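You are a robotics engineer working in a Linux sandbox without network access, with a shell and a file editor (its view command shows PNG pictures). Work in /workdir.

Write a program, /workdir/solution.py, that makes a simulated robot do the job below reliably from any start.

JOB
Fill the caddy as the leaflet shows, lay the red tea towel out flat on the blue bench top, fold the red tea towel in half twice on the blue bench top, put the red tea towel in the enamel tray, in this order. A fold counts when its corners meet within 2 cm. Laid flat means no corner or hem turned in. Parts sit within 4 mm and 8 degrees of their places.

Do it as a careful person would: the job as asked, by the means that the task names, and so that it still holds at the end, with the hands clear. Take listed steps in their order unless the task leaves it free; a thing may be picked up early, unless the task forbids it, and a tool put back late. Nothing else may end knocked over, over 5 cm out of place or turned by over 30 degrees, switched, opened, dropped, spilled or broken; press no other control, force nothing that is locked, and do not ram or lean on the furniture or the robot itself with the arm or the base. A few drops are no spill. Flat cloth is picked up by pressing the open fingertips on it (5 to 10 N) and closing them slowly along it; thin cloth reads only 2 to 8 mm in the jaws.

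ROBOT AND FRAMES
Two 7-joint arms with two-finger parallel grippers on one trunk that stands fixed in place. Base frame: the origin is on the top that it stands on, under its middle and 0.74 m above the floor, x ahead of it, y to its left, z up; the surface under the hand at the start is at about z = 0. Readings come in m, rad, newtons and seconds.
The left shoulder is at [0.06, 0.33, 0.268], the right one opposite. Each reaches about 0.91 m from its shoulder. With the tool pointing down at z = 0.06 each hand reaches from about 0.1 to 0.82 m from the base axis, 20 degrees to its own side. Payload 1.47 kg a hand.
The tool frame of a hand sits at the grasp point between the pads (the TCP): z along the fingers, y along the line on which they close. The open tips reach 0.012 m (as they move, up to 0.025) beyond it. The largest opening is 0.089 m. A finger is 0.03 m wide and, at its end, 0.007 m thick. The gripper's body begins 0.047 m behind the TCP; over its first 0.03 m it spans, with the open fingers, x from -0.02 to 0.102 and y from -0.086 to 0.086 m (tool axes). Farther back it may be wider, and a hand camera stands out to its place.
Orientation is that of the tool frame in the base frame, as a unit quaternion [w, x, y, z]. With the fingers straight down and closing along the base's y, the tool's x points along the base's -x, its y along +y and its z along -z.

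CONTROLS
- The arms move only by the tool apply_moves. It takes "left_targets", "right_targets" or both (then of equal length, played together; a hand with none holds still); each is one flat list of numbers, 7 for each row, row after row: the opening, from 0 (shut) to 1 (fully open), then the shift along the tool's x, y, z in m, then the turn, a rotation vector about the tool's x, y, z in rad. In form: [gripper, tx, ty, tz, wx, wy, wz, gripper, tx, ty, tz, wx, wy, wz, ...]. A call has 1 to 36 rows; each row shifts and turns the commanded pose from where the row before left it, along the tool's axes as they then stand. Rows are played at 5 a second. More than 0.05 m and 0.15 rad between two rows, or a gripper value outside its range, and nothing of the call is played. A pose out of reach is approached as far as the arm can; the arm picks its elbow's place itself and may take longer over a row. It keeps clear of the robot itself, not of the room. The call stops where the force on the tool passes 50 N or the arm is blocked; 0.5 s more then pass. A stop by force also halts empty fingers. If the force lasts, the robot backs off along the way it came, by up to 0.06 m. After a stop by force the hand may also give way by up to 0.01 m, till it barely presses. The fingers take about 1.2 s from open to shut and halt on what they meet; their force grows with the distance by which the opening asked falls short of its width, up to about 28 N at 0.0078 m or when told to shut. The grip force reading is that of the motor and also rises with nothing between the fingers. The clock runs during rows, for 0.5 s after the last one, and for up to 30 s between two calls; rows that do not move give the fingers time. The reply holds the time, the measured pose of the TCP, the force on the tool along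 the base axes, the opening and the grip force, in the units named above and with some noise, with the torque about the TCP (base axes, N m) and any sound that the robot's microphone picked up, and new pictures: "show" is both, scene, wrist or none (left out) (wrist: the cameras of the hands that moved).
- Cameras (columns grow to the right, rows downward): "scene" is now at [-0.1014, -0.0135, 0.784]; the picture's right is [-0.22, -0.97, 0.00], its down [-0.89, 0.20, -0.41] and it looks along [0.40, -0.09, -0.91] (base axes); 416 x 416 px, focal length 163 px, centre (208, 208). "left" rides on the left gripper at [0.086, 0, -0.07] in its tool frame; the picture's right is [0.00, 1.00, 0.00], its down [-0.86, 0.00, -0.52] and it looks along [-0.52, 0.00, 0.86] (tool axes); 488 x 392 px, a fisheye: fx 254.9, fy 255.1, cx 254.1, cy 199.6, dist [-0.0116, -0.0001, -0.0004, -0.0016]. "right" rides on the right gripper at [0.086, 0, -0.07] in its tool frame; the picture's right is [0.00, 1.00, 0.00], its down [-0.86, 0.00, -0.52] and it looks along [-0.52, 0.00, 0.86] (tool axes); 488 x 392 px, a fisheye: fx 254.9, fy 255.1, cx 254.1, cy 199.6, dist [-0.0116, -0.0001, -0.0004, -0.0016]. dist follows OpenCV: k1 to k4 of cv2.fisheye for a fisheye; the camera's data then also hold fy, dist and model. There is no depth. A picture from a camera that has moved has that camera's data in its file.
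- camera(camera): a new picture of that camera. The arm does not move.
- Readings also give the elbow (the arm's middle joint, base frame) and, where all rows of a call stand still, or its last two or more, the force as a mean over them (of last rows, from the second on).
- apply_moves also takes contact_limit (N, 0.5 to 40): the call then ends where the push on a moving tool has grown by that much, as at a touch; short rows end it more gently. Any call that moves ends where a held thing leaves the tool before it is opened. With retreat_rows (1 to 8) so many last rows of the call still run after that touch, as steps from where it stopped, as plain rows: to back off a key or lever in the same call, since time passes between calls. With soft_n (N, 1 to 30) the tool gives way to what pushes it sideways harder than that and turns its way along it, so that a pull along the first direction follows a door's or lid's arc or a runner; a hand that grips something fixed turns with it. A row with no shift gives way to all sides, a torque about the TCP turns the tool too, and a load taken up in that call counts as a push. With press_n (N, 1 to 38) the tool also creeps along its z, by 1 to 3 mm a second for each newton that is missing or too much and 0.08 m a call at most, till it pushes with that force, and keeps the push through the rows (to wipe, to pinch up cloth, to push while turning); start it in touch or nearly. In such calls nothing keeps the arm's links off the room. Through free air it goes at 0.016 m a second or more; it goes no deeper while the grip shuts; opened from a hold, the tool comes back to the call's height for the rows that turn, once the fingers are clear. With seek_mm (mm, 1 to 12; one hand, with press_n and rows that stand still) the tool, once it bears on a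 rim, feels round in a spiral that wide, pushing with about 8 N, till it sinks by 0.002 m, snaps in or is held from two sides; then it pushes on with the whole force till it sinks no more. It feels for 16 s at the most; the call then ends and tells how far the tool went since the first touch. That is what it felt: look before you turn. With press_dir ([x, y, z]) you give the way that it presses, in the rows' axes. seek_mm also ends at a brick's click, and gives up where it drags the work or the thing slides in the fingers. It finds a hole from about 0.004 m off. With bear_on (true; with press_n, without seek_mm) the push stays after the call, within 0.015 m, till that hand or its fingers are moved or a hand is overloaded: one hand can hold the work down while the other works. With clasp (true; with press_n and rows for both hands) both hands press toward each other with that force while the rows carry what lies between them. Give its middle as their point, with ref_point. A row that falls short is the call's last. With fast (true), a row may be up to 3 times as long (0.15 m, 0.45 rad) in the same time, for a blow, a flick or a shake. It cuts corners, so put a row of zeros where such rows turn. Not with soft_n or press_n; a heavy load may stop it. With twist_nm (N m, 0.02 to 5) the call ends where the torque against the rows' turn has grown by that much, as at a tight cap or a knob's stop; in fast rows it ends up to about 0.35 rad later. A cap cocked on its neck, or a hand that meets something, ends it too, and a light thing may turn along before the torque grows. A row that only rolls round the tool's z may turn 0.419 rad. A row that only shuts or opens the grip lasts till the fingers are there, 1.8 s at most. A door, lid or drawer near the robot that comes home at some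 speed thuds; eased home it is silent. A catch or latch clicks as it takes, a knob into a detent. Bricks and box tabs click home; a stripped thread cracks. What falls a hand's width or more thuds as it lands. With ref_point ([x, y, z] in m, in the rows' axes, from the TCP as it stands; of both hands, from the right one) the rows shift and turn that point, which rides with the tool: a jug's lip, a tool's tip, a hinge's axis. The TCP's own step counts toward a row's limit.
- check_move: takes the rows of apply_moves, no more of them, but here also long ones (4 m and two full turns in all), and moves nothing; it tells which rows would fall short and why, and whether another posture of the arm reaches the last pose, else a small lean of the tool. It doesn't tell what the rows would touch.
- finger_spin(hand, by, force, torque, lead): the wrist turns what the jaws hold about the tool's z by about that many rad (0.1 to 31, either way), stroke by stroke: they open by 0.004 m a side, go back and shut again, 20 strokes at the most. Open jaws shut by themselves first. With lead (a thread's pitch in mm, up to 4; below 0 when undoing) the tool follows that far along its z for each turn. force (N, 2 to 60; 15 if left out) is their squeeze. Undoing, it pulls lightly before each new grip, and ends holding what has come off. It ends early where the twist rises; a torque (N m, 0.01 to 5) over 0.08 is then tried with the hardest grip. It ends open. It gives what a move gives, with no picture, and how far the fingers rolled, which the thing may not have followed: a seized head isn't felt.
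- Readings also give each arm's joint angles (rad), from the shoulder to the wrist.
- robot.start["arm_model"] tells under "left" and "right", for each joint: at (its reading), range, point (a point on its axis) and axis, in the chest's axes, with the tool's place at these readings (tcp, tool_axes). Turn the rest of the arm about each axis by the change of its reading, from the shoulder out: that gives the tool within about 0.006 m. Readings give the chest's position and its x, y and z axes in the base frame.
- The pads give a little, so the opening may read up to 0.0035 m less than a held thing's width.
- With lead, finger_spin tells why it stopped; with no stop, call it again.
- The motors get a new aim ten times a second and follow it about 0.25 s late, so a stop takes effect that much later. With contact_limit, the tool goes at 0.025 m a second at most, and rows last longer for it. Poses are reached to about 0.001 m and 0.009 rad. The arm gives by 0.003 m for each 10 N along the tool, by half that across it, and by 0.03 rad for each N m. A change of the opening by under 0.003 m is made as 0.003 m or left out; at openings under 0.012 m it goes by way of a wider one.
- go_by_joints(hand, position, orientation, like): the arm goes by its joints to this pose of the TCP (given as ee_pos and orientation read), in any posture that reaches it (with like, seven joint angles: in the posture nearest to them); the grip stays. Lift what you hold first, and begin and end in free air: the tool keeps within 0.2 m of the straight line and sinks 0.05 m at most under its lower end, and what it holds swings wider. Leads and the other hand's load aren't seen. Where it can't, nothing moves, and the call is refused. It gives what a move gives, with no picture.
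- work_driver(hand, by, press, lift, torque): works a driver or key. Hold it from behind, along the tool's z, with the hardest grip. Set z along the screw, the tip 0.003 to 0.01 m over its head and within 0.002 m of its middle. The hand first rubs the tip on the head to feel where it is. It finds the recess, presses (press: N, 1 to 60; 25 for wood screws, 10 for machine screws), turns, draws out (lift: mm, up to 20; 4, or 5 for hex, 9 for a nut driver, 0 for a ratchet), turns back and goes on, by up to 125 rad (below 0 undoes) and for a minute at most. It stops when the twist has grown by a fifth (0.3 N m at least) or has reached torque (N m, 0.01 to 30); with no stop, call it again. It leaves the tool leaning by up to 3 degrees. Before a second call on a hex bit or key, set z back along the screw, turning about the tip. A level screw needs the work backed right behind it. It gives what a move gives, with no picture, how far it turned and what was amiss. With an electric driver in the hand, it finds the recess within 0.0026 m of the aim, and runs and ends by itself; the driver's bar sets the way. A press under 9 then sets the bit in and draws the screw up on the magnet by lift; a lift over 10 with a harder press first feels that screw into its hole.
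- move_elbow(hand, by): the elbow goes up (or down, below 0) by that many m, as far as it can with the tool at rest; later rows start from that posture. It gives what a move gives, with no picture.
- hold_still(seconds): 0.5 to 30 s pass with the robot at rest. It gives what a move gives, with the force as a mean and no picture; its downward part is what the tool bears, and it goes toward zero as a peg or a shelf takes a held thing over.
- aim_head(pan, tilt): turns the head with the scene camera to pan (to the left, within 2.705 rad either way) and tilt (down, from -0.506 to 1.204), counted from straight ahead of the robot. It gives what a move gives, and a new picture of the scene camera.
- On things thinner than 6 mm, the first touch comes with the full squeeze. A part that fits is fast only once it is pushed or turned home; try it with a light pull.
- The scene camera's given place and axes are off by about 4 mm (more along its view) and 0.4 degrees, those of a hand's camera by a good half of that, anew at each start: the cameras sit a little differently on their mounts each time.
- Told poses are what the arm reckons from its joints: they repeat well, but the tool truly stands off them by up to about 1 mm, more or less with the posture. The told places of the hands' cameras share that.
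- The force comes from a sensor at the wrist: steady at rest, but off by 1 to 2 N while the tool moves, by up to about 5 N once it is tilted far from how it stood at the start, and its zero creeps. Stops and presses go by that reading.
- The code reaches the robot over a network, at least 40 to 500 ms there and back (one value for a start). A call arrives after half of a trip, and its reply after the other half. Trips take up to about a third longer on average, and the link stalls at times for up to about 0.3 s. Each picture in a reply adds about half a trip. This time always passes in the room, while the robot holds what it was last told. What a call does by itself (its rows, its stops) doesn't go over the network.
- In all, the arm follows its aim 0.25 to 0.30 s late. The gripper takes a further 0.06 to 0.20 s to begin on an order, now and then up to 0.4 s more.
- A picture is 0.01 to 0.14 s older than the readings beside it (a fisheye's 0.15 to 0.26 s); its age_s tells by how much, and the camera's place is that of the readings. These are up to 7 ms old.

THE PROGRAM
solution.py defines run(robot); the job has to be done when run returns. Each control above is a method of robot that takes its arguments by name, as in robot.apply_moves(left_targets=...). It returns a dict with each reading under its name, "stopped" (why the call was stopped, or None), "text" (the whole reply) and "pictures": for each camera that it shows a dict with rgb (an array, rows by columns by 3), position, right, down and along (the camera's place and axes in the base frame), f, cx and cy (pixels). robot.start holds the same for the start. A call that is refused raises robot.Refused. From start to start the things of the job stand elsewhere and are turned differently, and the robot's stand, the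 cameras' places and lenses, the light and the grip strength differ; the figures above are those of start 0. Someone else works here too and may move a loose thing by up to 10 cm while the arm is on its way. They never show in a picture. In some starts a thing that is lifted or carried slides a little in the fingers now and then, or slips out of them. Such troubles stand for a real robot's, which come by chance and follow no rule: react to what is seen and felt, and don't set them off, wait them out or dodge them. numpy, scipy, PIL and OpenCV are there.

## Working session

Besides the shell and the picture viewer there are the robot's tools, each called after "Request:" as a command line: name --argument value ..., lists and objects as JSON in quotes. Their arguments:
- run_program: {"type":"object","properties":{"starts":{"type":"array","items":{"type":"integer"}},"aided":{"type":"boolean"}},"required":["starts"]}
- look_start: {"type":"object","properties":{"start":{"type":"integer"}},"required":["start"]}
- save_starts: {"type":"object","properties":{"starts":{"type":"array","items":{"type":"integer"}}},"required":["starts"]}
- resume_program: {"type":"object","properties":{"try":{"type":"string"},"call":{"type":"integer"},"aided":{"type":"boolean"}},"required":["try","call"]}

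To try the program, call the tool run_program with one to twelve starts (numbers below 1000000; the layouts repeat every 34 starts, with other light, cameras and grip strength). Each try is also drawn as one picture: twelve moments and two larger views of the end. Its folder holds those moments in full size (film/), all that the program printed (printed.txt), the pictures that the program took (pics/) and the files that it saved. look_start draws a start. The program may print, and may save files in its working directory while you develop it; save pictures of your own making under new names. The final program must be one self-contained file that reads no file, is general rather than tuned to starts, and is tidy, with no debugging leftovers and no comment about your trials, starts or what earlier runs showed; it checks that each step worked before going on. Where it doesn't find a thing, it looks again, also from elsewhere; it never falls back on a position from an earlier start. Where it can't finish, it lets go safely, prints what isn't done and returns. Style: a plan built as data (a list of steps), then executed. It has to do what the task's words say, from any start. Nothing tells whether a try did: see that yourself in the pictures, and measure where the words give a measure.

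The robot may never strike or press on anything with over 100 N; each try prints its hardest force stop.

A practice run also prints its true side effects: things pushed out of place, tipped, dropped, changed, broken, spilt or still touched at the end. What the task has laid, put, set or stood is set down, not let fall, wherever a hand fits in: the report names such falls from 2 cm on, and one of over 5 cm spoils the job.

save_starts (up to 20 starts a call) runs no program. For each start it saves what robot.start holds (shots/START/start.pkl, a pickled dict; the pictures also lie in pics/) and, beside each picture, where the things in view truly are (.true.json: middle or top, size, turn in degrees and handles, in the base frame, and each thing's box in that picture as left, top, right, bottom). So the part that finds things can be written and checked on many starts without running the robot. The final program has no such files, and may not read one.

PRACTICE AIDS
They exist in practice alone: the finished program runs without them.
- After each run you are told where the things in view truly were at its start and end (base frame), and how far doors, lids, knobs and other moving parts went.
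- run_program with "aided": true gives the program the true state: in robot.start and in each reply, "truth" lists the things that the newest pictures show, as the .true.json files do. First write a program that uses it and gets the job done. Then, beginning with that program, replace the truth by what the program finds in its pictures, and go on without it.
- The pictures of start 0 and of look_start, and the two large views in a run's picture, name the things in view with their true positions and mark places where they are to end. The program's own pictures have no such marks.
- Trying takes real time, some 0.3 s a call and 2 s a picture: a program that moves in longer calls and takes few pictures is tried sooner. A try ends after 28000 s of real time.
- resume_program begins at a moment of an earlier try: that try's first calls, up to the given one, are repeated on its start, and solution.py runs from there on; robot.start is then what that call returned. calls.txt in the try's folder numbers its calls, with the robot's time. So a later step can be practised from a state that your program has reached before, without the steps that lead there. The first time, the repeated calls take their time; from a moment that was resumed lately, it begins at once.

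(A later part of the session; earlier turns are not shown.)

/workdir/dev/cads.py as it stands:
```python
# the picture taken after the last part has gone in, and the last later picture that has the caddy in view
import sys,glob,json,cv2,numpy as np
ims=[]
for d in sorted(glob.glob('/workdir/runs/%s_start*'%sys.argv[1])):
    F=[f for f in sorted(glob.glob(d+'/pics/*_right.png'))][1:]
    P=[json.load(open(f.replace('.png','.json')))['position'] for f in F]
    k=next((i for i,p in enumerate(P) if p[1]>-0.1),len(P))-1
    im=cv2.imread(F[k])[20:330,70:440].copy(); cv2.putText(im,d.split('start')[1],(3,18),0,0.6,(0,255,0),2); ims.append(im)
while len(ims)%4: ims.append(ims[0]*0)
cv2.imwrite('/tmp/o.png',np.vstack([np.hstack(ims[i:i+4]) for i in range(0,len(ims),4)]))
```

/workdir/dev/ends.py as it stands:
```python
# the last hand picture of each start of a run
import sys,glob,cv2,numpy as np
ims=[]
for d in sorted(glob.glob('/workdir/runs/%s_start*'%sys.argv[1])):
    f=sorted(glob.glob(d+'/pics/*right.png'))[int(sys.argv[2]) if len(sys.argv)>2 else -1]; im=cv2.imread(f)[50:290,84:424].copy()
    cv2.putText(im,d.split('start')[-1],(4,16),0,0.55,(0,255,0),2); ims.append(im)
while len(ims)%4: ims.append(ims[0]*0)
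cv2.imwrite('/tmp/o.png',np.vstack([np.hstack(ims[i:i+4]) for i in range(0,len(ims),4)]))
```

```bash
cd /workdir; sed -n 1290,1630p solution.py
```

```text
        self.rig.move({hand: path[1:] for hand, path in paths.items()}, step=step, turn=0.06, rest=5, press_n=force)
        self.rig.rise(paths, 0.06)

    def slide(self, boxes, holds, width=0.0, **options):
        """Draw the whole towel from box to box; holds gives each hand's (point, yaw) in the box's frame."""
        paths = {hand: [(box.at(point), box.angle + yaw) for box in boxes] for hand, (point, yaw) in holds.items()}
        self.draw(self.come_down(self.fingertips(paths, width)), **options)

    def holding(self, hand, ahead, point, lean, tilt=0):
        """Tool axes for an edge across the way ahead. The hand's top leans that way by some degrees, as far as
        the arm's reach allows, and tilts outward along the edge."""
        yaw = heading(ahead) + INWARD[hand]
        limits = (vec(0.235, 0.735) - length(point - 0.37 * rad(tilt) * ray(yaw) - self.rig.arms[hand].base)) / 0.3
        return leaning(np.clip(rad(lean), *limits), ahead) @ down(yaw, -rad(tilt))

    def scoop(self, points, ahead, depth):
        """Pass a finger of each hand under an edge that hangs over the bench's, turn it up and shut the jaws."""
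        rig, paths = self.rig, {}
        for hand, point in points.items():
            inmost, (lean, tilt) = max(0.007 - depth, self.edge + 0.005 - point[0]), SCOOPING[hand]
            holding = partial(self.holding, hand, ahead, point - depth * ahead, tilt=tilt)
            low = max(0.005 - 0.088 * abs(holding(lean)[2, 1]), -0.034)     # the other finger stays over the cloth
            way = [(0.012, 0.03, lean - 8), (0.01, -0.012, lean - 3), (0.002, low, lean), (inmost + 0.008, low, lean),
                   (inmost + 0.002, 0.7 * low, lean), (inmost, 0.35 * low, lean), (inmost - 0.002, 0.001, lean),
                   (-depth, 0.007, lean)]
            widths = [0.088] * len(way) + [*np.linspace(0.085, 0.014, 9), 0, 0]
            way += [(-depth, 0.007, angle) for angle in np.linspace(lean, lean - 5, 11)]
            paths[hand] = self.aside(*(by_finger(vec(point + out * ahead, z), holding(angle), width, ahead)
                                       for (out, z, angle), width in zip(way, widths)))
            rig.travel(hand, Pose(vec(point - 0.04 * ahead, 0.13), self.holding(hand, ahead, point, 0, tilt)))
        rig.move({hand: path[:4] for hand, path in paths.items()}, step=0.02)
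        if rig.move({hand: path[4:8] for hand, path in paths.items()}, step=0.003, contact_limit=12):
            self.edge += 0.003
            rig.shift(points, vec(0.01 * ahead, 0.01))
            raise Failed("a finger has met the bench's edge")
        rig.play({hand: path[8:] for hand, path in paths.items()})
        self.check_grip(points)

    def check_grip(self, hands):
        if not all(map(self.rig.holds, hands)):
            raise Failed("the towel is not in the jaws")

    def station(self, hand, ahead, point, *stance):
        return self.aside(by_tip(vec(point, stance[0]), self.holding(hand, ahead, point, *stance[1:]), 0.0))[0]

    def carry(self, ahead, ways, step=0.02):
        """Take held edges through stations of (point, height, lean, tilt), and feel that they are still held."""
        self.rig.move({hand: [self.station(hand, ahead, *station) for station in way] for hand, way in ways.items()},
                      step=step, turn=0.1)
        self.check_grip(ways)

    def unhand(self, hands, outward, width):
        """Open the jaws slowly, following the edge as it drops, and lift the hands off."""
        poses = {hand: self.rig.pose(hand) for hand in hands}
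        self.rig.play({hand: [Pose(pose.point + vec(outward * w / 4, 0), pose.axes, w)
                              for w in (0, 0, *np.linspace(0.013, width, 4), width)] for hand, pose in poses.items()})
        self.rig.rise(hands, poses[RIGHT].point[2] + 0.04, step=0.014)

    def check_size(self, bounds, trouble):
        """Fail unless the sides of the towel's box, the shorter one first, are within bounds."""
        size = np.sort(self.cloth.box.size)
        if (size < bounds[0]).any() or (size > bounds[1]).any():
            raise Failed(f"{trouble}: it covers {size[0]:.3f} by {size[1]:.3f} m")

    # -- laying it flat

    def open_flap(self, flap):
        """Draw a turned-in corner out, across the nearer side first, while the other hand pins the cloth behind it."""
        rig, box, (depth, corner, outward) = self.rig, self.cloth.opened(), flap
        local = turned(outward, -box.angle)
        insets = np.array([(0.045, 0.008), (0.02, 0.012)])[:, ::1 if abs(local[1]) > abs(local[0]) else -1]
        way = [corner - (2 * depth - 0.031) * outward, *(corner - turned(insets * np.sign(local), box.angle))]
        hand, other = (LEFT, RIGHT) if outward[1] > 0 else (RIGHT, LEFT)
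        pin = box.nearest(corner - max(0.39, 2 * depth + 0.15) * outward, inset=0.04)
        home = rig.arms[other].base - pin
        pin += max(0, length(home) - 0.74) * unit(home)
        yaw = heading(across(outward) * np.sign(-outward[1]))
        paths = self.come_down(self.fingertips({hand: [(point, yaw) for point in way], other: [(pin, yaw)]}))
        rig.shift([other], 0, rest=4, press_n=8, bear_on=True)
        self.draw({hand: paths[hand]}, force=4.5, step=0.012)
        rig.rise([other], 0.08)

    def turn_out_hem(self, hand):
        """Push a leaning finger against the hem on a hand's side, in case it is turned in, and lift it over."""
        rig, box, other = self.rig, self.cloth.box, RIGHT if hand == LEFT else LEFT
        outward = -ray(box.angle + INWARD[hand])
        hem, axes = self.cloth.hem(box.at((-0.11, 0)), outward, 0.03), down(box.angle, rad(35), -outward)
        way = [(-0.055, 0.012), (-0.055, 0.0035), (0.004, 0.004), (0.009, 0.02), (0.014, 0.038), (0.035, 0.045)]
        path = self.aside(*(by_finger(vec(hem + out * outward, z), axes, 0.088, -outward) for out, z in way))
        self.come_down({hand: path, **self.fingertips({other: [(hem - 0.37 * outward, box.angle)]})})
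        rig.shift([other], 0, rest=4, press_n=8, bear_on=True)
        rig.move({hand: path[1:]}, step=0.004)
        rig.rise(HANDS, 0.09)

    def square_up(self, goal):
        """Draw two corners to their places: those of a short side, or else the one farthest off and its opposite."""
        now, inward = self.cloth.corners, goal.corners(0.03) - goal.corners()
        sides = {pair: length(now[pair[0]] - now[pair[1]]) for pair in ((FAR_LEFT, FAR_RIGHT), (NEAR_LEFT, NEAR_RIGHT))}
        pair = min(sides, key=sides.get)
        if sides[pair] > TOWEL_SIZE[1] - 0.04:
            worst = np.linalg.norm(now - goal.corners(), axis=1).argmax()
            pair = (NEAR_LEFT, FAR_RIGHT) if worst in (NEAR_LEFT, FAR_RIGHT) else (FAR_LEFT, NEAR_RIGHT)
        paths = {hand: [(ends[corner] + inward[corner], goal.angle + INWARD[hand]) for ends in (now, goal.corners())]
                 for hand, corner in zip(HANDS, pair)}
        self.draw(self.come_down(self.fingertips(paths)))

    def lay_flat(self):
        """Slide the towel to a free place, open its turned-in corners and draw it square."""
        self.see_tray()
        y = self.tray.centre[1] - 0.22
        self.edge = self.edge or find_bench_edge([self.look(vec(0.53, y), 0.25, rad(90))], y)
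        goal = self.berth(Box(vec(self.edge - 0.186, self.tray.centre[1] - 0.35), 0.0, TOWEL_SIZE), 0.012)
        squared, hands = False, cycle(HANDS)
        for attempt in range(14):
            cloth = self.see(goal.centre)
            self.check_size(FLAT, "the towel cannot be opened")
            box = cloth.opened()
            flaps = [flap for flap in map(cloth.flap, (NEAR_RIGHT, NEAR_LEFT, FAR_RIGHT, FAR_LEFT))
                     if flap.depth > (0.026 if squared else 0.045)]
            errors = np.linalg.norm(cloth.corners - goal.corners(), axis=1)
            narrow, squared = squared and attempt > 4 and cloth.box.size[1] < TOWEL_SIZE[1], False
            if np.linalg.norm(box.corners() - goal.corners(), axis=1).max() > (0.05 if attempt else 0.008):
                self.slide([box, goal], {LEFT: ((-0.105, 0.11), rad(-25)), RIGHT: ((0.105, -0.165), rad(-25))})
            elif flaps:
                for flap in flaps:
                    self.open_flap(flap)
            elif narrow:
                with suppress(NoRoom):
                    self.turn_out_hem(next(hands))
            elif errors.max() > 0.011:
                self.square_up(goal)
                squared = True
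            else:
                return
        raise Failed("the towel does not lie flat")

    # -- folding it

    def far_corners(self):
        """Where the flat towel's far corners are; over the bench's edge they droop, so go by the near ones."""
        return {hand: vec(self.cloth.corner(near)[0] + 0.312, self.cloth.corner(far)[1])
                for hand, near, far in ((LEFT, NEAR_LEFT, FAR_LEFT), (RIGHT, NEAR_RIGHT, FAR_RIGHT))}

    def bring_hem_to_edge(self):
        """Draw the flat towel by its leading corners till its far hem hangs a little over the bench's edge."""
        for _ in range(4):
            far = self.far_corners()
            short = {hand: self.edge + 0.017 - far[hand][0] for hand in HANDS}
            if all(-0.005 < way < 0.004 for way in short.values()):
                return
            paths = {}
            for hand, way in short.items():
                start = far[hand] - (0.05 if way > -0.003 else 0.26, 0) + 0.03 * ray(INWARD[hand])
                paths[hand] = [(start + (out, 0), INWARD[hand]) for out in (0, way + 0.002 * np.sign(way))]
            self.draw(self.come_down(self.fingertips(paths)))
            self.see(vec(self.edge - 0.14, self.cloth.box.centre[1]))
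        raise Failed("the towel's hem does not hang over the bench's edge")

    def fold_lengthwise(self):
        """Scoop up the two far corners and carry them over to the near ones, with the hem taut between the hands."""
        self.bring_hem_to_edge()
        rig, box, far = self.rig, self.cloth.box, self.far_corners()
        near = {LEFT: self.cloth.corner(NEAR_LEFT), RIGHT: self.cloth.corner(NEAR_RIGHT)}
        ahead, left = ray(box.angle), across(ray(box.angle))
        inset = {LEFT: -0.033 * left, RIGHT: 0.024 * left}
        unrolled = {LEFT: 0.033 * ahead + 0.005 * left, RIGHT: 0.033 * ahead - 0.003 * left}    # from the opening jaws
        tilt, lookout = {LEFT: 22, RIGHT: 18}, (0.77, 0.093, -3)

        def on_way(hand, share, z, lean):
            """The station at a share of the way over."""
            ends = np.array([far[hand] - 0.021 * ahead, near[hand] + unrolled[hand]]) + inset[hand]
            return (1 - share, share) @ ends, z, lean, np.interp(share, (0, 0.24), (SCOOPING[hand][1], tilt[hand]))

        def arc(hands, *stages):
            self.carry(ahead, {hand: [on_way(hand, *stage) for stage in stages] for hand in hands})

        def lower_corner(hand):
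            return corner_below(rig.look(hand), near[hand], -ahead - 0.6 * unit(inset[hand]))

        pose = self.station(LEFT, ahead, *on_way(LEFT, *lookout))
        rig.travel(LEFT, raised(pose, 0.04))
        rig.move({LEFT: [pose]})
        before = lower_corner(LEFT)
        self.scoop({hand: far[hand] + inset[hand] for hand in HANDS}, ahead, 0.021)
        try:
            arc(HANDS, (0.01, 0.022, 20), (0.07, 0.044, 15), (0.24, 0.08, 8),
                (0.47, 0.118, 0), (0.58, 0.122, 0), lookout)
        except Failed:
            if any(map(rig.holds, HANDS)):
                arc(list(filter(rig.holds, HANDS)), (0.45, 0.09, 0), (0.2, 0.06, 0), (0.08, 0.025, 0))
            raise
        seen = {hand: lower_corner(hand) for hand in HANDS}
        near.update({hand: seen[hand] for hand in HANDS if length(seen[hand] - near[hand]) > 0.015})
        dragged = (seen[LEFT] - before) @ (ahead + 0.7 * left)      # tells how much more cloth the tilted jaws drew in
        near[LEFT] = near[LEFT] + np.interp(dragged, (0.0025, 0.0085), (0, 0.018)) * (ahead + 0.3 * left)
        arc(HANDS, (0.9, 0.056, -8), (0.975, 0.03, -12), (1, 0.016, -12))
        self.unhand(HANDS, -ahead, 0.05)
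        self.see(box.centre - 0.03 * ahead)
        self.check_size(FOLDED_ONCE, "the towel is not folded in half")

    def draw_along(self, box, by):
        """Slide the folded towel ahead or back, and square; drawn by its leading part, it does not ruck up."""
        hold = max(np.sign(by) * (box.size[0] / 2 - 0.12), -0.08)
        self.slide([box, Box(box.centre + (by, 0), 0.0, box.size)], {RIGHT: ((hold, 0), INWARD[RIGHT])}, **SPREAD)

    def hang_over_edge(self, anew=False):
        """Slide the folded towel till its far end hangs over the bench's edge; that end droops, so go by the other.

        Done anew, it first draws the towel well back, which takes any ruck out of it.
        """
        goal = self.overhanging
        for back, slack in [(0.03, 0)] * anew + [(0, 0.004), (0, 0.004), (0, 0.006), (0, 0.008)]:
            box = self.see(goal.centre, 0.32, rad(90)).box
            out = back + self.cloth.end(-1)[0] - (goal.centre[0] - goal.size[0] / 2)
            if abs(out) < slack and abs(box.angle) < rad(8):
                return
            if self.tray.outside(self.cloth.outline).min() < 0:
                break
            self.draw_along(box, -out - 0.002 * np.sign(out))
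        raise Failed("the towel's end does not hang over the bench's edge")

    def turn_strip(self):
        """Turn the folded strip a quarter turn, so that one end hangs a little over the bench's far edge."""
        box = self.cloth.box
        start = vec(self.edge - 0.262, box.centre[1])
        end = vec(self.edge + 0.026 - STRIP_SIZE[1] / 2, min(self.tray.centre[1] - 0.22, -0.14))
        self.overhanging = Box(end, 0.0, STRIP_SIZE[::-1])
        way = [self.berth(Box(start + (end - start) * share, rad(angle), STRIP_SIZE), 0.012)
               for angle, share in ((10, 0), (20, 0), (45, (0.1, 0.1)), (70, (0.6, 0.55)))]
        self.slide([box, *way, Box(end, rad(90), STRIP_SIZE)],
                   {LEFT: ((0, 0.15), INWARD[LEFT]), RIGHT: ((0, -0.15), INWARD[RIGHT])}, **SPREAD)
        self.hang_over_edge()

    def fold_across(self):
        """Scoop up the end that hangs over the edge, draw the strip out and carry that end over to the other one.

        The hand leans well forward as it rises, or the corner that it does not hold would stay turned back.
        """
        box, corners = self.cloth.box, self.cloth.corners
        ahead, left = ray(box.angle), across(ray(box.angle))

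        def arc(corner, *stations):
            """Stations are (ahead of the corner, to the left, height, lean)."""
            self.carry(ahead, {RIGHT: [(corner + out * ahead + (0.052 + aside) * left, z, lean)
                                       for out, aside, z, lean in stations]})

        self.check_size(FOLDED_ONCE, "the first fold has not held")
        far = self.cloth.hem(self.cloth.end(-1) + 0.4 * ahead, -left, 0.05) + 0.051 * ahead
        self.scoop({RIGHT: far + 0.052 * left}, ahead, 0.024)
        pull = 0.718 - far[0]
        arc(far, (-0.015, 0, 0.023, 20), (0.022, 0, 0.035, -10), (pull, 0, 0.06, -55))
        near = corners[NEAR_RIGHT] + (pull + 0.045) * ahead - 0.015 * left
        arc(near, (0.31, 0, 0.13, -55), (0.22, 0.025, 0.15, -45), (0.145, 0.035, 0.11, -32))
        near = corner_below(self.rig.look(RIGHT), near, -ahead - left)
        arc(near, (0.073, 0.033, 0.052, -25), (0.038, 0.01, 0.025, -20),
            (0.025, -0.004, 0.016, -20), (0.02, -0.004, 0.016, -20))
        self.unhand([RIGHT], -ahead, 0.05)
        self.see(near + 0.115 * ahead + 0.08 * left, 0.28, rad(90))
        self.check_size(FOLDED_TWICE, "the towel is not folded twice")

    # -- into the tray

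    def turn_stack(self):
        """Turn the folded towel half round, so that its four hems hang a little over the bench's far edge."""
        box = self.cloth.box
        middle = vec(self.edge - 0.19, min(self.tray.centre[1] - 0.28, -0.19))
        size = vec(length(self.cloth.end(1) - self.cloth.end(-1)), box.size[1])
        self.overhanging = Box(vec(self.edge + 0.026 - size[0] / 2, middle[1]), 0.0, size)
        way = [Box(middle, angle, size) for angle in (box.angle, rad(90), rad(180))]
        way.append(Box(self.overhanging.centre + (0.005, 0), rad(180), size))
        self.slide([box, *way], {RIGHT: ((0, 0), rad(-90))}, **SPREAD)
        self.hang_over_edge()

    def put_in_tray(self):
        """Scoop up all four hems, lift the towel and lay it out along the tray's floor."""
        box = self.cloth.box
        self.check_size(FOLDED_TWICE, "the second fold has not held")
        self.see_tray()
        ahead, side = ray(box.angle), box.size[1] / 2 - 0.07
        start = self.cloth.end(1) + side * across(ahead)
        self.scoop({RIGHT: start}, ahead, 0.035)
        rising = [(0.032, 0.03, 30), (0.055, 0.11, 15), (0.12, 0.2, 0), (0.19, 0.26, 0)]
        self.carry(ahead, {RIGHT: [(start - back * ahead, z, lean) for back, z, lean in rising]})
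        laying = [(-0.13, 0.26, 0), (-0.115, 0.205, 0), (-0.055, 0.163, 5),
                  (0.022, 0.097, 15), (0.065, 0.045, 25), (0.078, 0.022, 25)]
        self.carry(ray(self.tray.angle), {RIGHT: [(self.tray.at((x, side)), z, lean) for x, z, lean in laying]}, 0.016)
        self.unhand([RIGHT], ray(self.tray.angle), 0.04)
        self.see(self.tray.centre, 0.3, rad(90))
        self.check_size(FOLDED_TWICE, "the towel has not stayed folded")
        if self.tray.outside(self.cloth.outline).max() > 0.005:
            raise Failed("the towel hangs over the tray's rim")


# ---------------------------------------------------------------- the job

Step = namedtuple("Step", "goal action before_retry", defaults=[None])


def plan(rig):
    """The job's steps. Each one checks its own result; one that may be tried again tells what must come first."""
    filling = Filling(rig)
    folding = Folding(rig, filling)
    hang_anew = partial(folding.hang_over_edge, anew=True)
    return [
        Step("take the left hand out of the way", folding.park),
        *(Step(f"put the {part.name} in the caddy", partial(filling.put, part)) for part in LEAFLET),
        Step("lay the towel out flat", folding.lay_flat, folding.park),
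        Step("fold the towel in half", folding.fold_lengthwise, folding.lay_flat),
        Step("turn the folded towel to the bench's edge", folding.turn_strip),
        Step("fold the towel in half again", folding.fold_across, hang_anew),
        Step("turn the towel's hems to the bench's edge", folding.turn_stack),
        Step("put the towel in the tray", folding.put_in_tray, hang_anew),
    ]


def execute(rig, step):
    for retries in (2, 1, 0):
        try:
            return step.action()
        except Failed as failure:
            if not (retries and step.before_retry):
                raise
            print(f"Trying again to {step.goal}: {failure}.")
            rig.let_go(HANDS)
            step.before_retry()


def run(robot):
    rig = Rig(robot)
    steps = plan(rig)
    for index, step in enumerate(steps):
        try:
            execute(rig, step)
        except (Failed, robot.Refused) as failure:
            with suppress(Failed, robot.Refused):
                rig.let_go(HANDS)
            print(f"Stopped: {failure}. Not done: {'; '.join(rest.goal for rest in steps[index:])}.")
            return
    print("The caddy is filled, and the towel lies folded in the tray.")
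```

Request:
run_program --starts '[1102,1103,1104,1105,1106,1107,1108,1109,1110,1111,1112,1113]'

```text
start 1102: the program ran to its end; ended at 558 s after 259 calls; force stops 0; side effects: none; picture: runs/131_start1102/film.png
truly, at the start (base frame, m): sauce caddy middle [0.488, -0.777, 0.017], turned 93.0 degrees; tomato sauce bottle middle [0.28, -0.578, 0.065], turned -60.0 degrees; mustard bottle middle [0.377, -0.597, 0.065], turned -60.0 degrees; relish bottle middle [0.531, -0.561, 0.065], turned 30.0 degrees; salt pot middle [0.316, -0.742, 0.035], turned 73.0 degrees; pepper pot middle [0.486, -0.629, 0.035], turned 134.0 degrees; herb pot middle [0.235, -0.682, 0.035], turned -152.0 degrees; red tea towel middle [0.371, -0.292, 0.003], its own corners [[0.444, -0.251, 0.002], [0.187, -0.088, 0.005], [0.358, -0.317, 0.002], [0.55, -0.496, 0.004]], 72% lying open; blue bench top top [0.24, -0.3, 0.0], turned 90.0 degrees; towel tray top [0.395, 0.045, 0.004], turned 90.0 degrees; leaflet middle [0.058, -0.686, 0.133], turned 83.0 degrees; enamel tray middle [0.395, 0.045, 0.015], turned 90.0 degrees
truly, at the end (base frame, m): red tea towel middle [0.403, 0.05, 0.008], its own corners [[0.51, 0.125, 0.006], [0.512, 0.12, 0.005], [0.512, 0.121, 0.01], [0.519, 0.12, 0.008]], 27% lying open; blue bench top top [0.24, -0.3, 0.0], turned 90.0 degrees; towel tray top [0.395, 0.045, 0.004], turned 90.0 degrees; enamel tray middle [0.395, 0.045, 0.015], turned 90.0 degrees
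The caddy is filled, and the towel lies folded in the tray.

start 1103: the program ran to its end; ended at 542 s after 275 calls; force stops 0; side effects: none; picture: runs/131_start1103/film.png
truly, at the start (base frame, m): sauce caddy middle [0.5, -0.667, 0.017], turned 92.0 degrees; tomato sauce bottle middle [0.204, -0.533, 0.065], turned 179.0 degrees; mustard bottle middle [0.347, -0.828, 0.065], turned 150.0 degrees; relish bottle middle [0.296, -0.674, 0.065], turned -2.0 degrees; salt pot middle [0.245, -0.852, 0.035], turned 86.0 degrees; pepper pot middle [0.311, -0.761, 0.035], turned 142.0 degrees; herb pot middle [0.368, -0.598, 0.035], turned -159.0 degrees; red tea towel middle [0.396, -0.306, 0.003], its own corners [[0.471, -0.271, 0.002], [0.228, -0.089, 0.004], [0.383, -0.329, 0.002], [0.559, -0.523, 0.004]], 72% lying open; blue bench top top [0.24, -0.3, 0.0], turned 90.0 degrees; towel tray top [0.395, 0.045, 0.004], turned 90.0 degrees; leaflet middle [0.049, -0.62, 0.133], turned 91.0 degrees; enamel tray middle [0.395, 0.045, 0.015], turned 90.0 degrees
truly, at the end (base frame, m): sauce caddy middle [0.5, -0.667, 0.017], turned 92.0 degrees; relish bottle middle [0.467, -0.606, 0.073], turned -1.0 degrees; herb pot middle [0.529, -0.602, 0.043], turned 158.0 degrees; red tea towel middle [0.406, 0.044, 0.008], its own corners [[0.518, 0.118, 0.007], [0.518, 0.118, 0.005], [0.514, 0.115, 0.012], [0.517, 0.115, 0.008]], 27% lying open; blue bench top top [0.24, -0.3, 0.0], turned 90.0 degrees; towel tray top [0.395, 0.045, 0.004], turned 90.0 degrees; enamel tray middle [0.395, 0.045, 0.015], turned 90.0 degrees
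The caddy is filled, and the towel lies folded in the tray.

start 1104: the program ran to its end; ended at 822 s after 349 calls; force stops 0; side effects: none; picture: runs/131_start1104/film.png
truly, at the start (base frame, m): sauce caddy middle [0.514, -0.582, 0.017], turned 87.0 degrees; tomato sauce bottle middle [0.371, -0.592, 0.065], turned -136.0 degrees; mustard bottle middle [0.226, -0.561, 0.065], turned 146.0 degrees; relish bottle middle [0.236, -0.711, 0.065], turned -11.0 degrees; salt pot middle [0.29, -0.388, 0.035], turned -108.0 degrees; pepper pot middle [0.366, -0.426, 0.035], turned 4.0 degrees; herb pot middle [0.31, -0.456, 0.035], turned -61.0 degrees; red tea towel middle [0.394, -0.225, 0.003], its own corners [[0.463, -0.18, 0.002], [0.196, -0.036, 0.004], [0.383, -0.251, 0.002], [0.587, -0.416, 0.004]], 72% lying open; blue bench top top [0.24, -0.2, 0.0], turned 90.0 degrees; towel tray top [0.395, 0.145, 0.004], turned 90.0 degrees; leaflet middle [0.066, -0.636, 0.133], turned 93.0 degrees; enamel tray middle [0.395, 0.145, 0.015], turned 90.0 degrees
truly, at the end (base frame, m): sauce caddy middle [0.512, -0.581, 0.017], turned 84.0 degrees; red tea towel middle [0.407, 0.146, 0.008], its own corners [[0.519, 0.222, 0.006], [0.517, 0.224, 0.005], [0.516, 0.216, 0.009], [0.518, 0.21, 0.008]], 26% lying open; blue bench top top [0.24, -0.2, 0.0], turned 90.0 degrees; towel tray top [0.395, 0.145, 0.004], turned 90.0 degrees; enamel tray middle [0.395, 0.145, 0.015], turned 90.0 degrees
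The caddy is filled, and the towel lies folded in the tray.

start 1105: the program ran to its end; ended at 560 s after 293 calls; force stops 0; side effects: none; picture: runs/131_start1105/film.png
truly, at the start (base frame, m): sauce caddy middle [0.491, -0.7, 0.017], turned 91.0 degrees; tomato sauce bottle middle [0.237, -0.473, 0.065], turned 1.0 degrees; mustard bottle middle [0.316, -0.602, 0.065], turned -119.0 degrees; relish bottle middle [0.221, -0.671, 0.065], turned 163.0 degrees; salt pot middle [0.287, -0.844, 0.035], turned 158.0 degrees; pepper pot middle [0.347, -0.791, 0.035], turned -107.0 degrees; herb pot middle [0.311, -0.69, 0.035], turned 20.0 degrees; red tea towel middle [0.389, -0.313, 0.003], its own corners [[0.463, -0.278, 0.002], [0.221, -0.096, 0.004], [0.375, -0.337, 0.002], [0.552, -0.53, 0.004]], 72% lying open; blue bench top top [0.24, -0.3, 0.0], turned 90.0 degrees; towel tray top [0.395, 0.045, 0.004], turned 90.0 degrees; leaflet middle [0.033, -0.635, 0.133], turned 82.0 degrees; enamel tray middle [0.395, 0.045, 0.015], turned 90.0 degrees
truly, at the end (base frame, m): sauce caddy middle [0.493, -0.7, 0.017], turned 90.0 degrees; relish bottle middle [0.463, -0.638, 0.073], turned 165.0 degrees; herb pot middle [0.526, -0.637, 0.043], turned 21.0 degrees; red tea towel middle [0.407, 0.048, 0.008], its own corners [[0.515, 0.127, 0.007], [0.517, 0.126, 0.005], [0.514, 0.119, 0.01], [0.516, 0.117, 0.009]], 27% lying open; blue bench top top [0.24, -0.3, 0.0], turned 90.0 degrees; towel tray top [0.395, 0.045, 0.004], turned 90.0 degrees; enamel tray middle [0.395, 0.045, 0.015], turned 90.0 degrees
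The caddy is filled, and the towel lies folded in the tray.

start 1106: the program ran to its end; ended at 572 s after 255 calls; force stops 0; side effects: none; picture: runs/131_start1106/film.png
truly, at the start (base frame, m): sauce caddy middle [0.491, -0.749, 0.017], turned -89.0 degrees; tomato sauce bottle middle [0.41, -0.609, 0.065], turned -77.0 degrees; mustard bottle middle [0.309, -0.595, 0.065], turned 45.0 degrees; relish bottle middle [0.108, -0.453, 0.065], turned -69.0 degrees; salt pot middle [0.538, -0.544, 0.035], turned 103.0 degrees; pepper pot middle [0.309, -0.837, 0.035], turned -179.0 degrees; herb pot middle [0.38, -0.762, 0.035], turned 118.0 degrees; red tea towel middle [0.398, -0.296, 0.003], its own corners [[0.47, -0.258, 0.002], [0.222, -0.085, 0.004], [0.384, -0.321, 0.002], [0.569, -0.506, 0.004]], 72% lying open; blue bench top top [0.24, -0.3, 0.0], turned 90.0 degrees; towel tray top [0.395, 0.045, 0.004], turned 90.0 degrees; leaflet middle [0.05, -0.735, 0.133], turned 102.0 degrees; enamel tray middle [0.395, 0.045, 0.015], turned 90.0 degrees
truly, at the end (base frame, m): sauce caddy middle [0.494, -0.744, 0.017], turned -93.0 degrees; tomato sauce bottle middle [0.526, -0.684, 0.073], turned -80.0 degrees; red tea towel middle [0.405, 0.044, 0.008], its own corners [[0.519, 0.115, 0.007], [0.517, 0.116, 0.005], [0.516, 0.108, 0.01], [0.521, 0.108, 0.008]], 26% lying open; blue bench top top [0.24, -0.3, 0.0], turned 90.0 degrees; towel tray top [0.395, 0.045, 0.004], turned 90.0 degrees; enamel tray middle [0.395, 0.045, 0.015], turned 90.0 degrees
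The caddy is filled, and the towel lies folded in the tray.

start 1107: the program ran to its end; ended at 602 s after 265 calls; force stops 0; side effects: none; picture: runs/131_start1107/film.png
truly, at the start (base frame, m): sauce caddy middle [0.495, -0.703, 0.017], turned -94.0 degrees; tomato sauce bottle middle [0.136, -0.453, 0.065], turned 166.0 degrees; mustard bottle middle [0.255, -0.672, 0.065], turned 27.0 degrees; relish bottle middle [0.213, -0.467, 0.065], turned -10.0 degrees; salt pot middle [0.258, -0.746, 0.035], turned -152.0 degrees; pepper pot middle [0.363, -0.583, 0.035], turned -119.0 degrees; herb pot middle [0.291, -0.809, 0.035], turned -113.0 degrees; red tea towel middle [0.397, -0.291, 0.003], its own corners [[0.467, -0.248, 0.002], [0.205, -0.096, 0.004], [0.386, -0.317, 0.002], [0.584, -0.488, 0.003]], 73% lying open; blue bench top top [0.24, -0.3, 0.0], turned 90.0 degrees; towel tray top [0.395, 0.045, 0.004], turned 90.0 degrees; leaflet middle [0.08, -0.741, 0.133], turned 84.0 degrees; enamel tray middle [0.395, 0.045, 0.015], turned 90.0 degrees
truly, at the end (base frame, m): sauce caddy middle [0.496, -0.704, 0.017], turned -94.0 degrees; tomato sauce bottle middle [0.532, -0.643, 0.073], turned -108.0 degrees; red tea towel middle [0.407, 0.049, 0.009], its own corners [[0.521, 0.112, 0.007], [0.52, 0.118, 0.005], [0.519, 0.116, 0.009], [0.519, 0.115, 0.008]], 26% lying open; blue bench top top [0.24, -0.3, 0.0], turned 90.0 degrees; towel tray top [0.395, 0.045, 0.004], turned 90.0 degrees; enamel tray middle [0.395, 0.045, 0.015], turned 90.0 degrees
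The caddy is filled, and the towel lies folded in the tray.

start 1108: the program ran to its end; ended at 528 s after 259 calls; force stops 0; side effects: none; picture: runs/131_start1108/film.png
truly, at the start (base frame, m): sauce caddy middle [0.511, -0.697, 0.017], turned 85.0 degrees; tomato sauce bottle middle [0.308, -0.579, 0.065], turned 18.0 degrees; mustard bottle middle [0.347, -0.801, 0.065], turned 18.0 degrees; relish bottle middle [0.31, -0.718, 0.065], turned -4.0 degrees; salt pot middle [0.386, -0.68, 0.035], turned -44.0 degrees; pepper pot middle [0.303, -0.489, 0.035], turned 77.0 degrees; herb pot middle [0.213, -0.644, 0.035], turned 69.0 degrees; red tea towel middle [0.415, -0.304, 0.003], its own corners [[0.486, -0.263, 0.002], [0.228, -0.104, 0.005], [0.404, -0.33, 0.002], [0.597, -0.506, 0.004]], 72% lying open; blue bench top top [0.24, -0.3, 0.0], turned 90.0 degrees; towel tray top [0.395, 0.045, 0.004], turned 90.0 degrees; leaflet middle [0.044, -0.647, 0.133], turned 85.0 degrees; enamel tray middle [0.395, 0.045, 0.015], turned 90.0 degrees
truly, at the end (base frame, m): sauce caddy middle [0.511, -0.697, 0.017], turned 84.0 degrees; relish bottle middle [0.487, -0.631, 0.073], turned 4.0 degrees; herb pot middle [0.548, -0.639, 0.043], turned 65.0 degrees; red tea towel middle [0.407, 0.047, 0.008], its own corners [[0.52, 0.115, 0.007], [0.518, 0.12, 0.005], [0.518, 0.112, 0.01], [0.525, 0.112, 0.007]], 27% lying open; blue bench top top [0.24, -0.3, 0.0], turned 90.0 degrees; towel tray top [0.395, 0.045, 0.004], turned 90.0 degrees; enamel tray middle [0.395, 0.045, 0.015], turned 90.0 degrees
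The caddy is filled, and the towel lies folded in the tray.

start 1109: the program ran to its end; ended at 522 s after 261 calls; force stops 0; side effects: none; picture: runs/131_start1109/film.png
truly, at the start (base frame, m): sauce caddy middle [0.466, -0.78, 0.017], turned -93.0 degrees; tomato sauce bottle middle [0.505, -0.594, 0.065], turned -110.0 degrees; mustard bottle middle [0.344, -0.734, 0.065], turned 107.0 degrees; relish bottle middle [0.265, -0.634, 0.065], turned 17.0 degrees; salt pot middle [0.159, -0.756, 0.035], turned 46.0 degrees; pepper pot middle [0.375, -0.51, 0.035], turned -128.0 degrees; herb pot middle [0.276, -0.779, 0.035], turned 43.0 degrees; red tea towel middle [0.356, -0.284, 0.003], its own corners [[0.428, -0.244, 0.002], [0.171, -0.082, 0.004], [0.344, -0.31, 0.002], [0.536, -0.488, 0.004]], 72% lying open; blue bench top top [0.24, -0.3, 0.0], turned 90.0 degrees; towel tray top [0.395, 0.045, 0.004], turned 90.0 degrees; leaflet middle [0.007, -0.717, 0.133], turned 91.0 degrees; enamel tray middle [0.395, 0.045, 0.015], turned 90.0 degrees
truly, at the end (base frame, m): red tea towel middle [0.397, 0.046, 0.008], its own corners [[0.507, 0.12, 0.007], [0.505, 0.119, 0.005], [0.505, 0.117, 0.01], [0.516, 0.115, 0.008]], 26% lying open; blue bench top top [0.24, -0.3, 0.0], turned 90.0 degrees; towel tray top [0.395, 0.045, 0.004], turned 90.0 degrees; enamel tray middle [0.395, 0.045, 0.015], turned 90.0 degrees
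The caddy is filled, and the towel lies folded in the tray.

start 1110: the program ran to its end; ended at 617 s after 287 calls; force stops 0; side effects: none; picture: runs/131_start1110/film.png
truly, at the start (base frame, m): sauce caddy middle [0.486, -0.68, 0.017], turned 96.0 degrees; tomato sauce bottle middle [0.325, -0.511, 0.065], turned 99.0 degrees; mustard bottle middle [0.197, -0.696, 0.065], turned -95.0 degrees; relish bottle middle [0.299, -0.855, 0.065], turned -66.0 degrees; salt pot middle [0.273, -0.634, 0.035], turned 9.0 degrees; pepper pot middle [0.188, -0.564, 0.035], turned 50.0 degrees; herb pot middle [0.372, -0.714, 0.035], turned -103.0 degrees; red tea towel middle [0.353, -0.287, 0.003], its own corners [[0.426, -0.247, 0.002], [0.172, -0.081, 0.004], [0.341, -0.312, 0.002], [0.529, -0.493, 0.003]], 72% lying open; blue bench top top [0.24, -0.3, 0.0], turned 90.0 degrees; towel tray top [0.395, 0.045, 0.004], turned 90.0 degrees; leaflet middle [0.017, -0.692, 0.133], turned 94.0 degrees; enamel tray middle [0.395, 0.045, 0.015], turned 90.0 degrees
truly, at the end (base frame, m): sauce caddy middle [0.486, -0.68, 0.017], turned 96.0 degrees; relish bottle middle [0.45, -0.619, 0.073], turned -57.0 degrees; herb pot middle [0.51, -0.615, 0.043], turned 52.0 degrees; red tea towel middle [0.404, 0.05, 0.008], its own corners [[0.514, 0.123, 0.007], [0.513, 0.122, 0.005], [0.516, 0.121, 0.009], [0.517, 0.119, 0.008]], 27% lying open; blue bench top top [0.24, -0.3, 0.0], turned 90.0 degrees; towel tray top [0.395, 0.045, 0.004], turned 90.0 degrees; enamel tray middle [0.395, 0.045, 0.015], turned 90.0 degrees
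The caddy is filled, and the towel lies folded in the tray.

start 1111: the program ran to its end; ended at 519 s after 262 calls; force stops 0; side effects: none; picture: runs/131_start1111/film.png
truly, at the start (base frame, m): sauce caddy middle [0.453, -0.595, 0.017], turned 93.0 degrees; tomato sauce bottle middle [0.202, -0.586, 0.065], turned -147.0 degrees; mustard bottle middle [0.162, -0.73, 0.065], turned 142.0 degrees; relish bottle middle [0.291, -0.811, 0.065], turned -20.0 degrees; salt pot middle [0.172, -0.481, 0.035], turned -77.0 degrees; pepper pot middle [0.322, -0.703, 0.035], turned -148.0 degrees; herb pot middle [0.313, -0.601, 0.035], turned 117.0 degrees; red tea towel middle [0.367, -0.245, 0.003], its own corners [[0.44, -0.205, 0.002], [0.185, -0.039, 0.004], [0.356, -0.27, 0.002], [0.544, -0.451, 0.003]], 72% lying open; blue bench top top [0.19, -0.25, 0.0], turned 90.0 degrees; towel tray top [0.345, 0.095, 0.004], turned 90.0 degrees; leaflet middle [0.009, -0.67, 0.133], turned 93.0 degrees; enamel tray middle [0.345, 0.095, 0.015], turned 90.0 degrees
truly, at the end (base frame, m): sauce caddy middle [0.454, -0.593, 0.017], turned 92.0 degrees; mustard bottle middle [0.424, -0.595, 0.073], turned 141.0 degrees; relish bottle middle [0.421, -0.531, 0.073], turned -19.0 degrees; herb pot middle [0.482, -0.53, 0.043], turned 177.0 degrees; red tea towel middle [0.356, 0.099, 0.008], its own corners [[0.469, 0.171, 0.007], [0.469, 0.163, 0.005], [0.465, 0.171, 0.01], [0.469, 0.17, 0.008]], 26% lying open; blue bench top top [0.19, -0.25, 0.0], turned 90.0 degrees; towel tray top [0.345, 0.095, 0.004], turned 90.0 degrees; enamel tray middle [0.345, 0.095, 0.015], turned 90.0 degrees
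The caddy is filled, and the towel lies folded in the tray.

start 1112: the program ran to its end; ended at 472 s after 248 calls; force stops 0; side effects: none; picture: runs/131_start1112/film.png
truly, at the start (base frame, m): sauce caddy middle [0.506, -0.698, 0.017], turned 100.0 degrees; tomato sauce bottle middle [0.302, -0.566, 0.065], turned 69.0 degrees; mustard bottle middle [0.324, -0.673, 0.065], turned -17.0 degrees; relish bottle middle [0.23, -0.699, 0.065], turned -88.0 degrees; salt pot middle [0.336, -0.824, 0.035], turned 26.0 degrees; pepper pot middle [0.38, -0.532, 0.035], turned 92.0 degrees; herb pot middle [0.385, -0.7, 0.035], turned 99.0 degrees; red tea towel middle [0.417, -0.307, 0.003], its own corners [[0.49, -0.268, 0.002], [0.238, -0.099, 0.004], [0.405, -0.332, 0.002], [0.591, -0.515, 0.004]], 72% lying open; blue bench top top [0.24, -0.3, 0.0], turned 90.0 degrees; towel tray top [0.395, 0.045, 0.004], turned 90.0 degrees; leaflet middle [0.077, -0.672, 0.133], turned 93.0 degrees; enamel tray middle [0.395, 0.045, 0.015], turned 90.0 degrees
truly, at the end (base frame, m): sauce caddy middle [0.509, -0.699, 0.017], turned 100.0 degrees; relish bottle middle [0.467, -0.643, 0.073], turned -93.0 degrees; herb pot middle [0.528, -0.632, 0.043], turned -12.0 degrees; red tea towel middle [0.408, 0.044, 0.008], its own corners [[0.52, 0.115, 0.007], [0.519, 0.118, 0.005], [0.518, 0.111, 0.01], [0.522, 0.112, 0.008]], 27% lying open; blue bench top top [0.24, -0.3, 0.0], turned 90.0 degrees; towel tray top [0.395, 0.045, 0.004], turned 90.0 degrees; enamel tray middle [0.395, 0.045, 0.015], turned 90.0 degrees
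The caddy is filled, and the towel lies folded in the tray.

start 1113: the program ran to its end; ended at 485 s after 255 calls; force stops 0; side effects: none; picture: runs/131_start1113/film.png
truly, at the start (base frame, m): sauce caddy middle [0.474, -0.631, 0.017], turned 93.0 degrees; tomato sauce bottle middle [0.3, -0.563, 0.065], turned -99.0 degrees; mustard bottle middle [0.231, -0.774, 0.065], turned 67.0 degrees; relish bottle middle [0.239, -0.671, 0.065], turned -179.0 degrees; salt pot middle [0.46, -0.838, 0.035], turned -87.0 degrees; pepper pot middle [0.319, -0.66, 0.035], turned -77.0 degrees; herb pot middle [0.202, -0.607, 0.035], turned -31.0 degrees; red tea towel middle [0.378, -0.324, 0.004], its own corners [[0.453, -0.278, 0.002], [0.191, -0.125, 0.004], [0.364, -0.351, 0.002], [0.559, -0.526, 0.003]], 73% lying open; blue bench top top [0.24, -0.3, 0.0], turned 90.0 degrees; towel tray top [0.395, 0.045, 0.004], turned 90.0 degrees; leaflet middle [0.037, -0.758, 0.133], turned 82.0 degrees; enamel tray middle [0.395, 0.045, 0.015], turned 90.0 degrees
truly, at the end (base frame, m): sauce caddy middle [0.474, -0.631, 0.017], turned 93.0 degrees; mustard bottle middle [0.444, -0.632, 0.073], turned 69.0 degrees; relish bottle middle [0.441, -0.571, 0.073], turned 153.0 degrees; herb pot middle [0.502, -0.567, 0.043], turned -28.0 degrees; red tea towel middle [0.402, 0.043, 0.009], its own corners [[0.513, 0.11, 0.007], [0.507, 0.114, 0.005], [0.518, 0.113, 0.01], [0.519, 0.111, 0.008]], 27% lying open; blue bench top top [0.24, -0.3, 0.0], turned 90.0 degrees; towel tray top [0.395, 0.045, 0.004], turned 90.0 degrees; enamel tray middle [0.395, 0.045, 0.015], turned 90.0 degrees
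The caddy is filled, and the towel lies folded in the tray.
```

```bash
cd /workdir; python3 - <<'E'
import numpy as np
from scipy.spatial.distance import pdist
C={1102:[[0.51,0.125,0.006],[0.512,0.12,0.005],[0.512,0.121,0.01],[0.519,0.12,0.008]],
1103:[[0.518,0.118,0.007],[0.518,0.118,0.005],[0.514,0.115,0.012],[0.517,0.115,0.008]],
1104:[[0.519,0.222,0.006],[0.517,0.224,0.005],[0.516,0.216,0.009],[0.518,0.21,0.008]],
1105:[[0.515,0.127,0.007],[0.517,0.126,0.005],[0.514,0.119,0.01],[0.516,0.117,0.009]],
1106:[[0.519,0.115,0.007],[0.517,0.116,0.005],[0.516,0.108,0.01],[0.521,0.108,0.008]],
1107:[[0.521,0.112,0.007],[0.52,0.118,0.005],[0.519,0.116,0.009],[0.519,0.115,0.008]],
1108:[[0.52,0.115,0.007],[0.518,0.12,0.005],[0.518,0.112,0.01],[0.525,0.112,0.007]],
1109:[[0.507,0.12,0.007],[0.505,0.119,0.005],[0.505,0.117,0.01],[0.516,0.115,0.008]],
1110:[[0.514,0.123,0.007],[0.513,0.122,0.005],[0.516,0.121,0.009],[0.517,0.119,0.008]],
1111:[[0.469,0.171,0.007],[0.469,0.163,0.005],[0.465,0.171,0.01],[0.469,0.17,0.008]],
1112:[[0.52,0.115,0.007],[0.519,0.118,0.005],[0.518,0.111,0.01],[0.522,0.112,0.008]],
1113:[[0.513,0.11,0.007],[0.507,0.114,0.005],[0.518,0.113,0.01],[0.519,0.111,0.008]]}
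print({k: round(1000*pdist(np.array(v)).max(),1) for k,v in C.items()})
E
cat runs/131_*/printed.txt | sort | uniq -c; head -c 900 runs/131_start1104/calls.txt; echo; echo ...; cat runs/1{29,30,31}_*/calls.txt | sed -E 's/[0-9.]+//g' | cut -c1-150 | sort | uniq -c | sort -rn | head -30; python3 dev/cads.py 131; cp /tmp/o.png /tmp/cads.png; python3 dev/ends.py 131; cp /tmp/o.png /tmp/ends.png
```

```text
{1102: np.float64(10.5), 1103: np.float64(8.6), 1104: np.float64(14.4), 1105: np.float64(10.2), 1106: np.float64(9.5), 1107: np.float64(6.4), 1108: np.float64(10.8), 1109: np.float64(12.1), 1110: np.float64(5.8), 1111: np.float64(10.2), 1112: np.float64(8.7), 1113: np.float64(12.7)}
     12 The caddy is filled, and the towel lies folded in the tray.
1 3.0 s go_by_joints
2 4.0 s apply_moves
3 7.0 s go_by_joints
4 7.3 s camera
5 10.8 s go_by_joints
6 11.1 s camera
7 14.1 s go_by_joints
8 14.6 s camera
9 22.6 s go_by_joints
10 23.9 s apply_moves
11 24.3 s camera
12 28.1 s apply_moves
13 30.3 s apply_moves
14 32.5 s apply_moves
15 35.6 s apply_moves
16 35.9 s camera
17 37.8 s apply_moves
18 40.8 s apply_moves
19 42.3 s apply_moves
20 43.5 s apply_moves
21 45.0 s apply_moves
22 45.3 s camera
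23 48.2 s go_by_joints
24 50.3 s apply_moves
25 50.6 s camera
26 54.4 s apply_moves
27 56.1 s apply_moves
28 58.1 s apply_moves
29 61.0 s apply_moves
30 61.3 s camera
31 63.2 s apply_moves
32 66.2 s apply_moves
33 67.7 s apply_moves
34 69.0 s apply_moves
35 70.5 s apply_moves
36 70.9 s camera
37 72.7 s go_by_joints
38 74.0 s apply_moves
39 74.3 s camera
40 77.8 s apply_moves
41 79.6 s apply_moves
42 81.3 s apply_moves
43 82.7 s apply_moves
44 84.0 s 
...
   5776   s apply_moves
   2098   s go_by_joints
   1687   s camera
```

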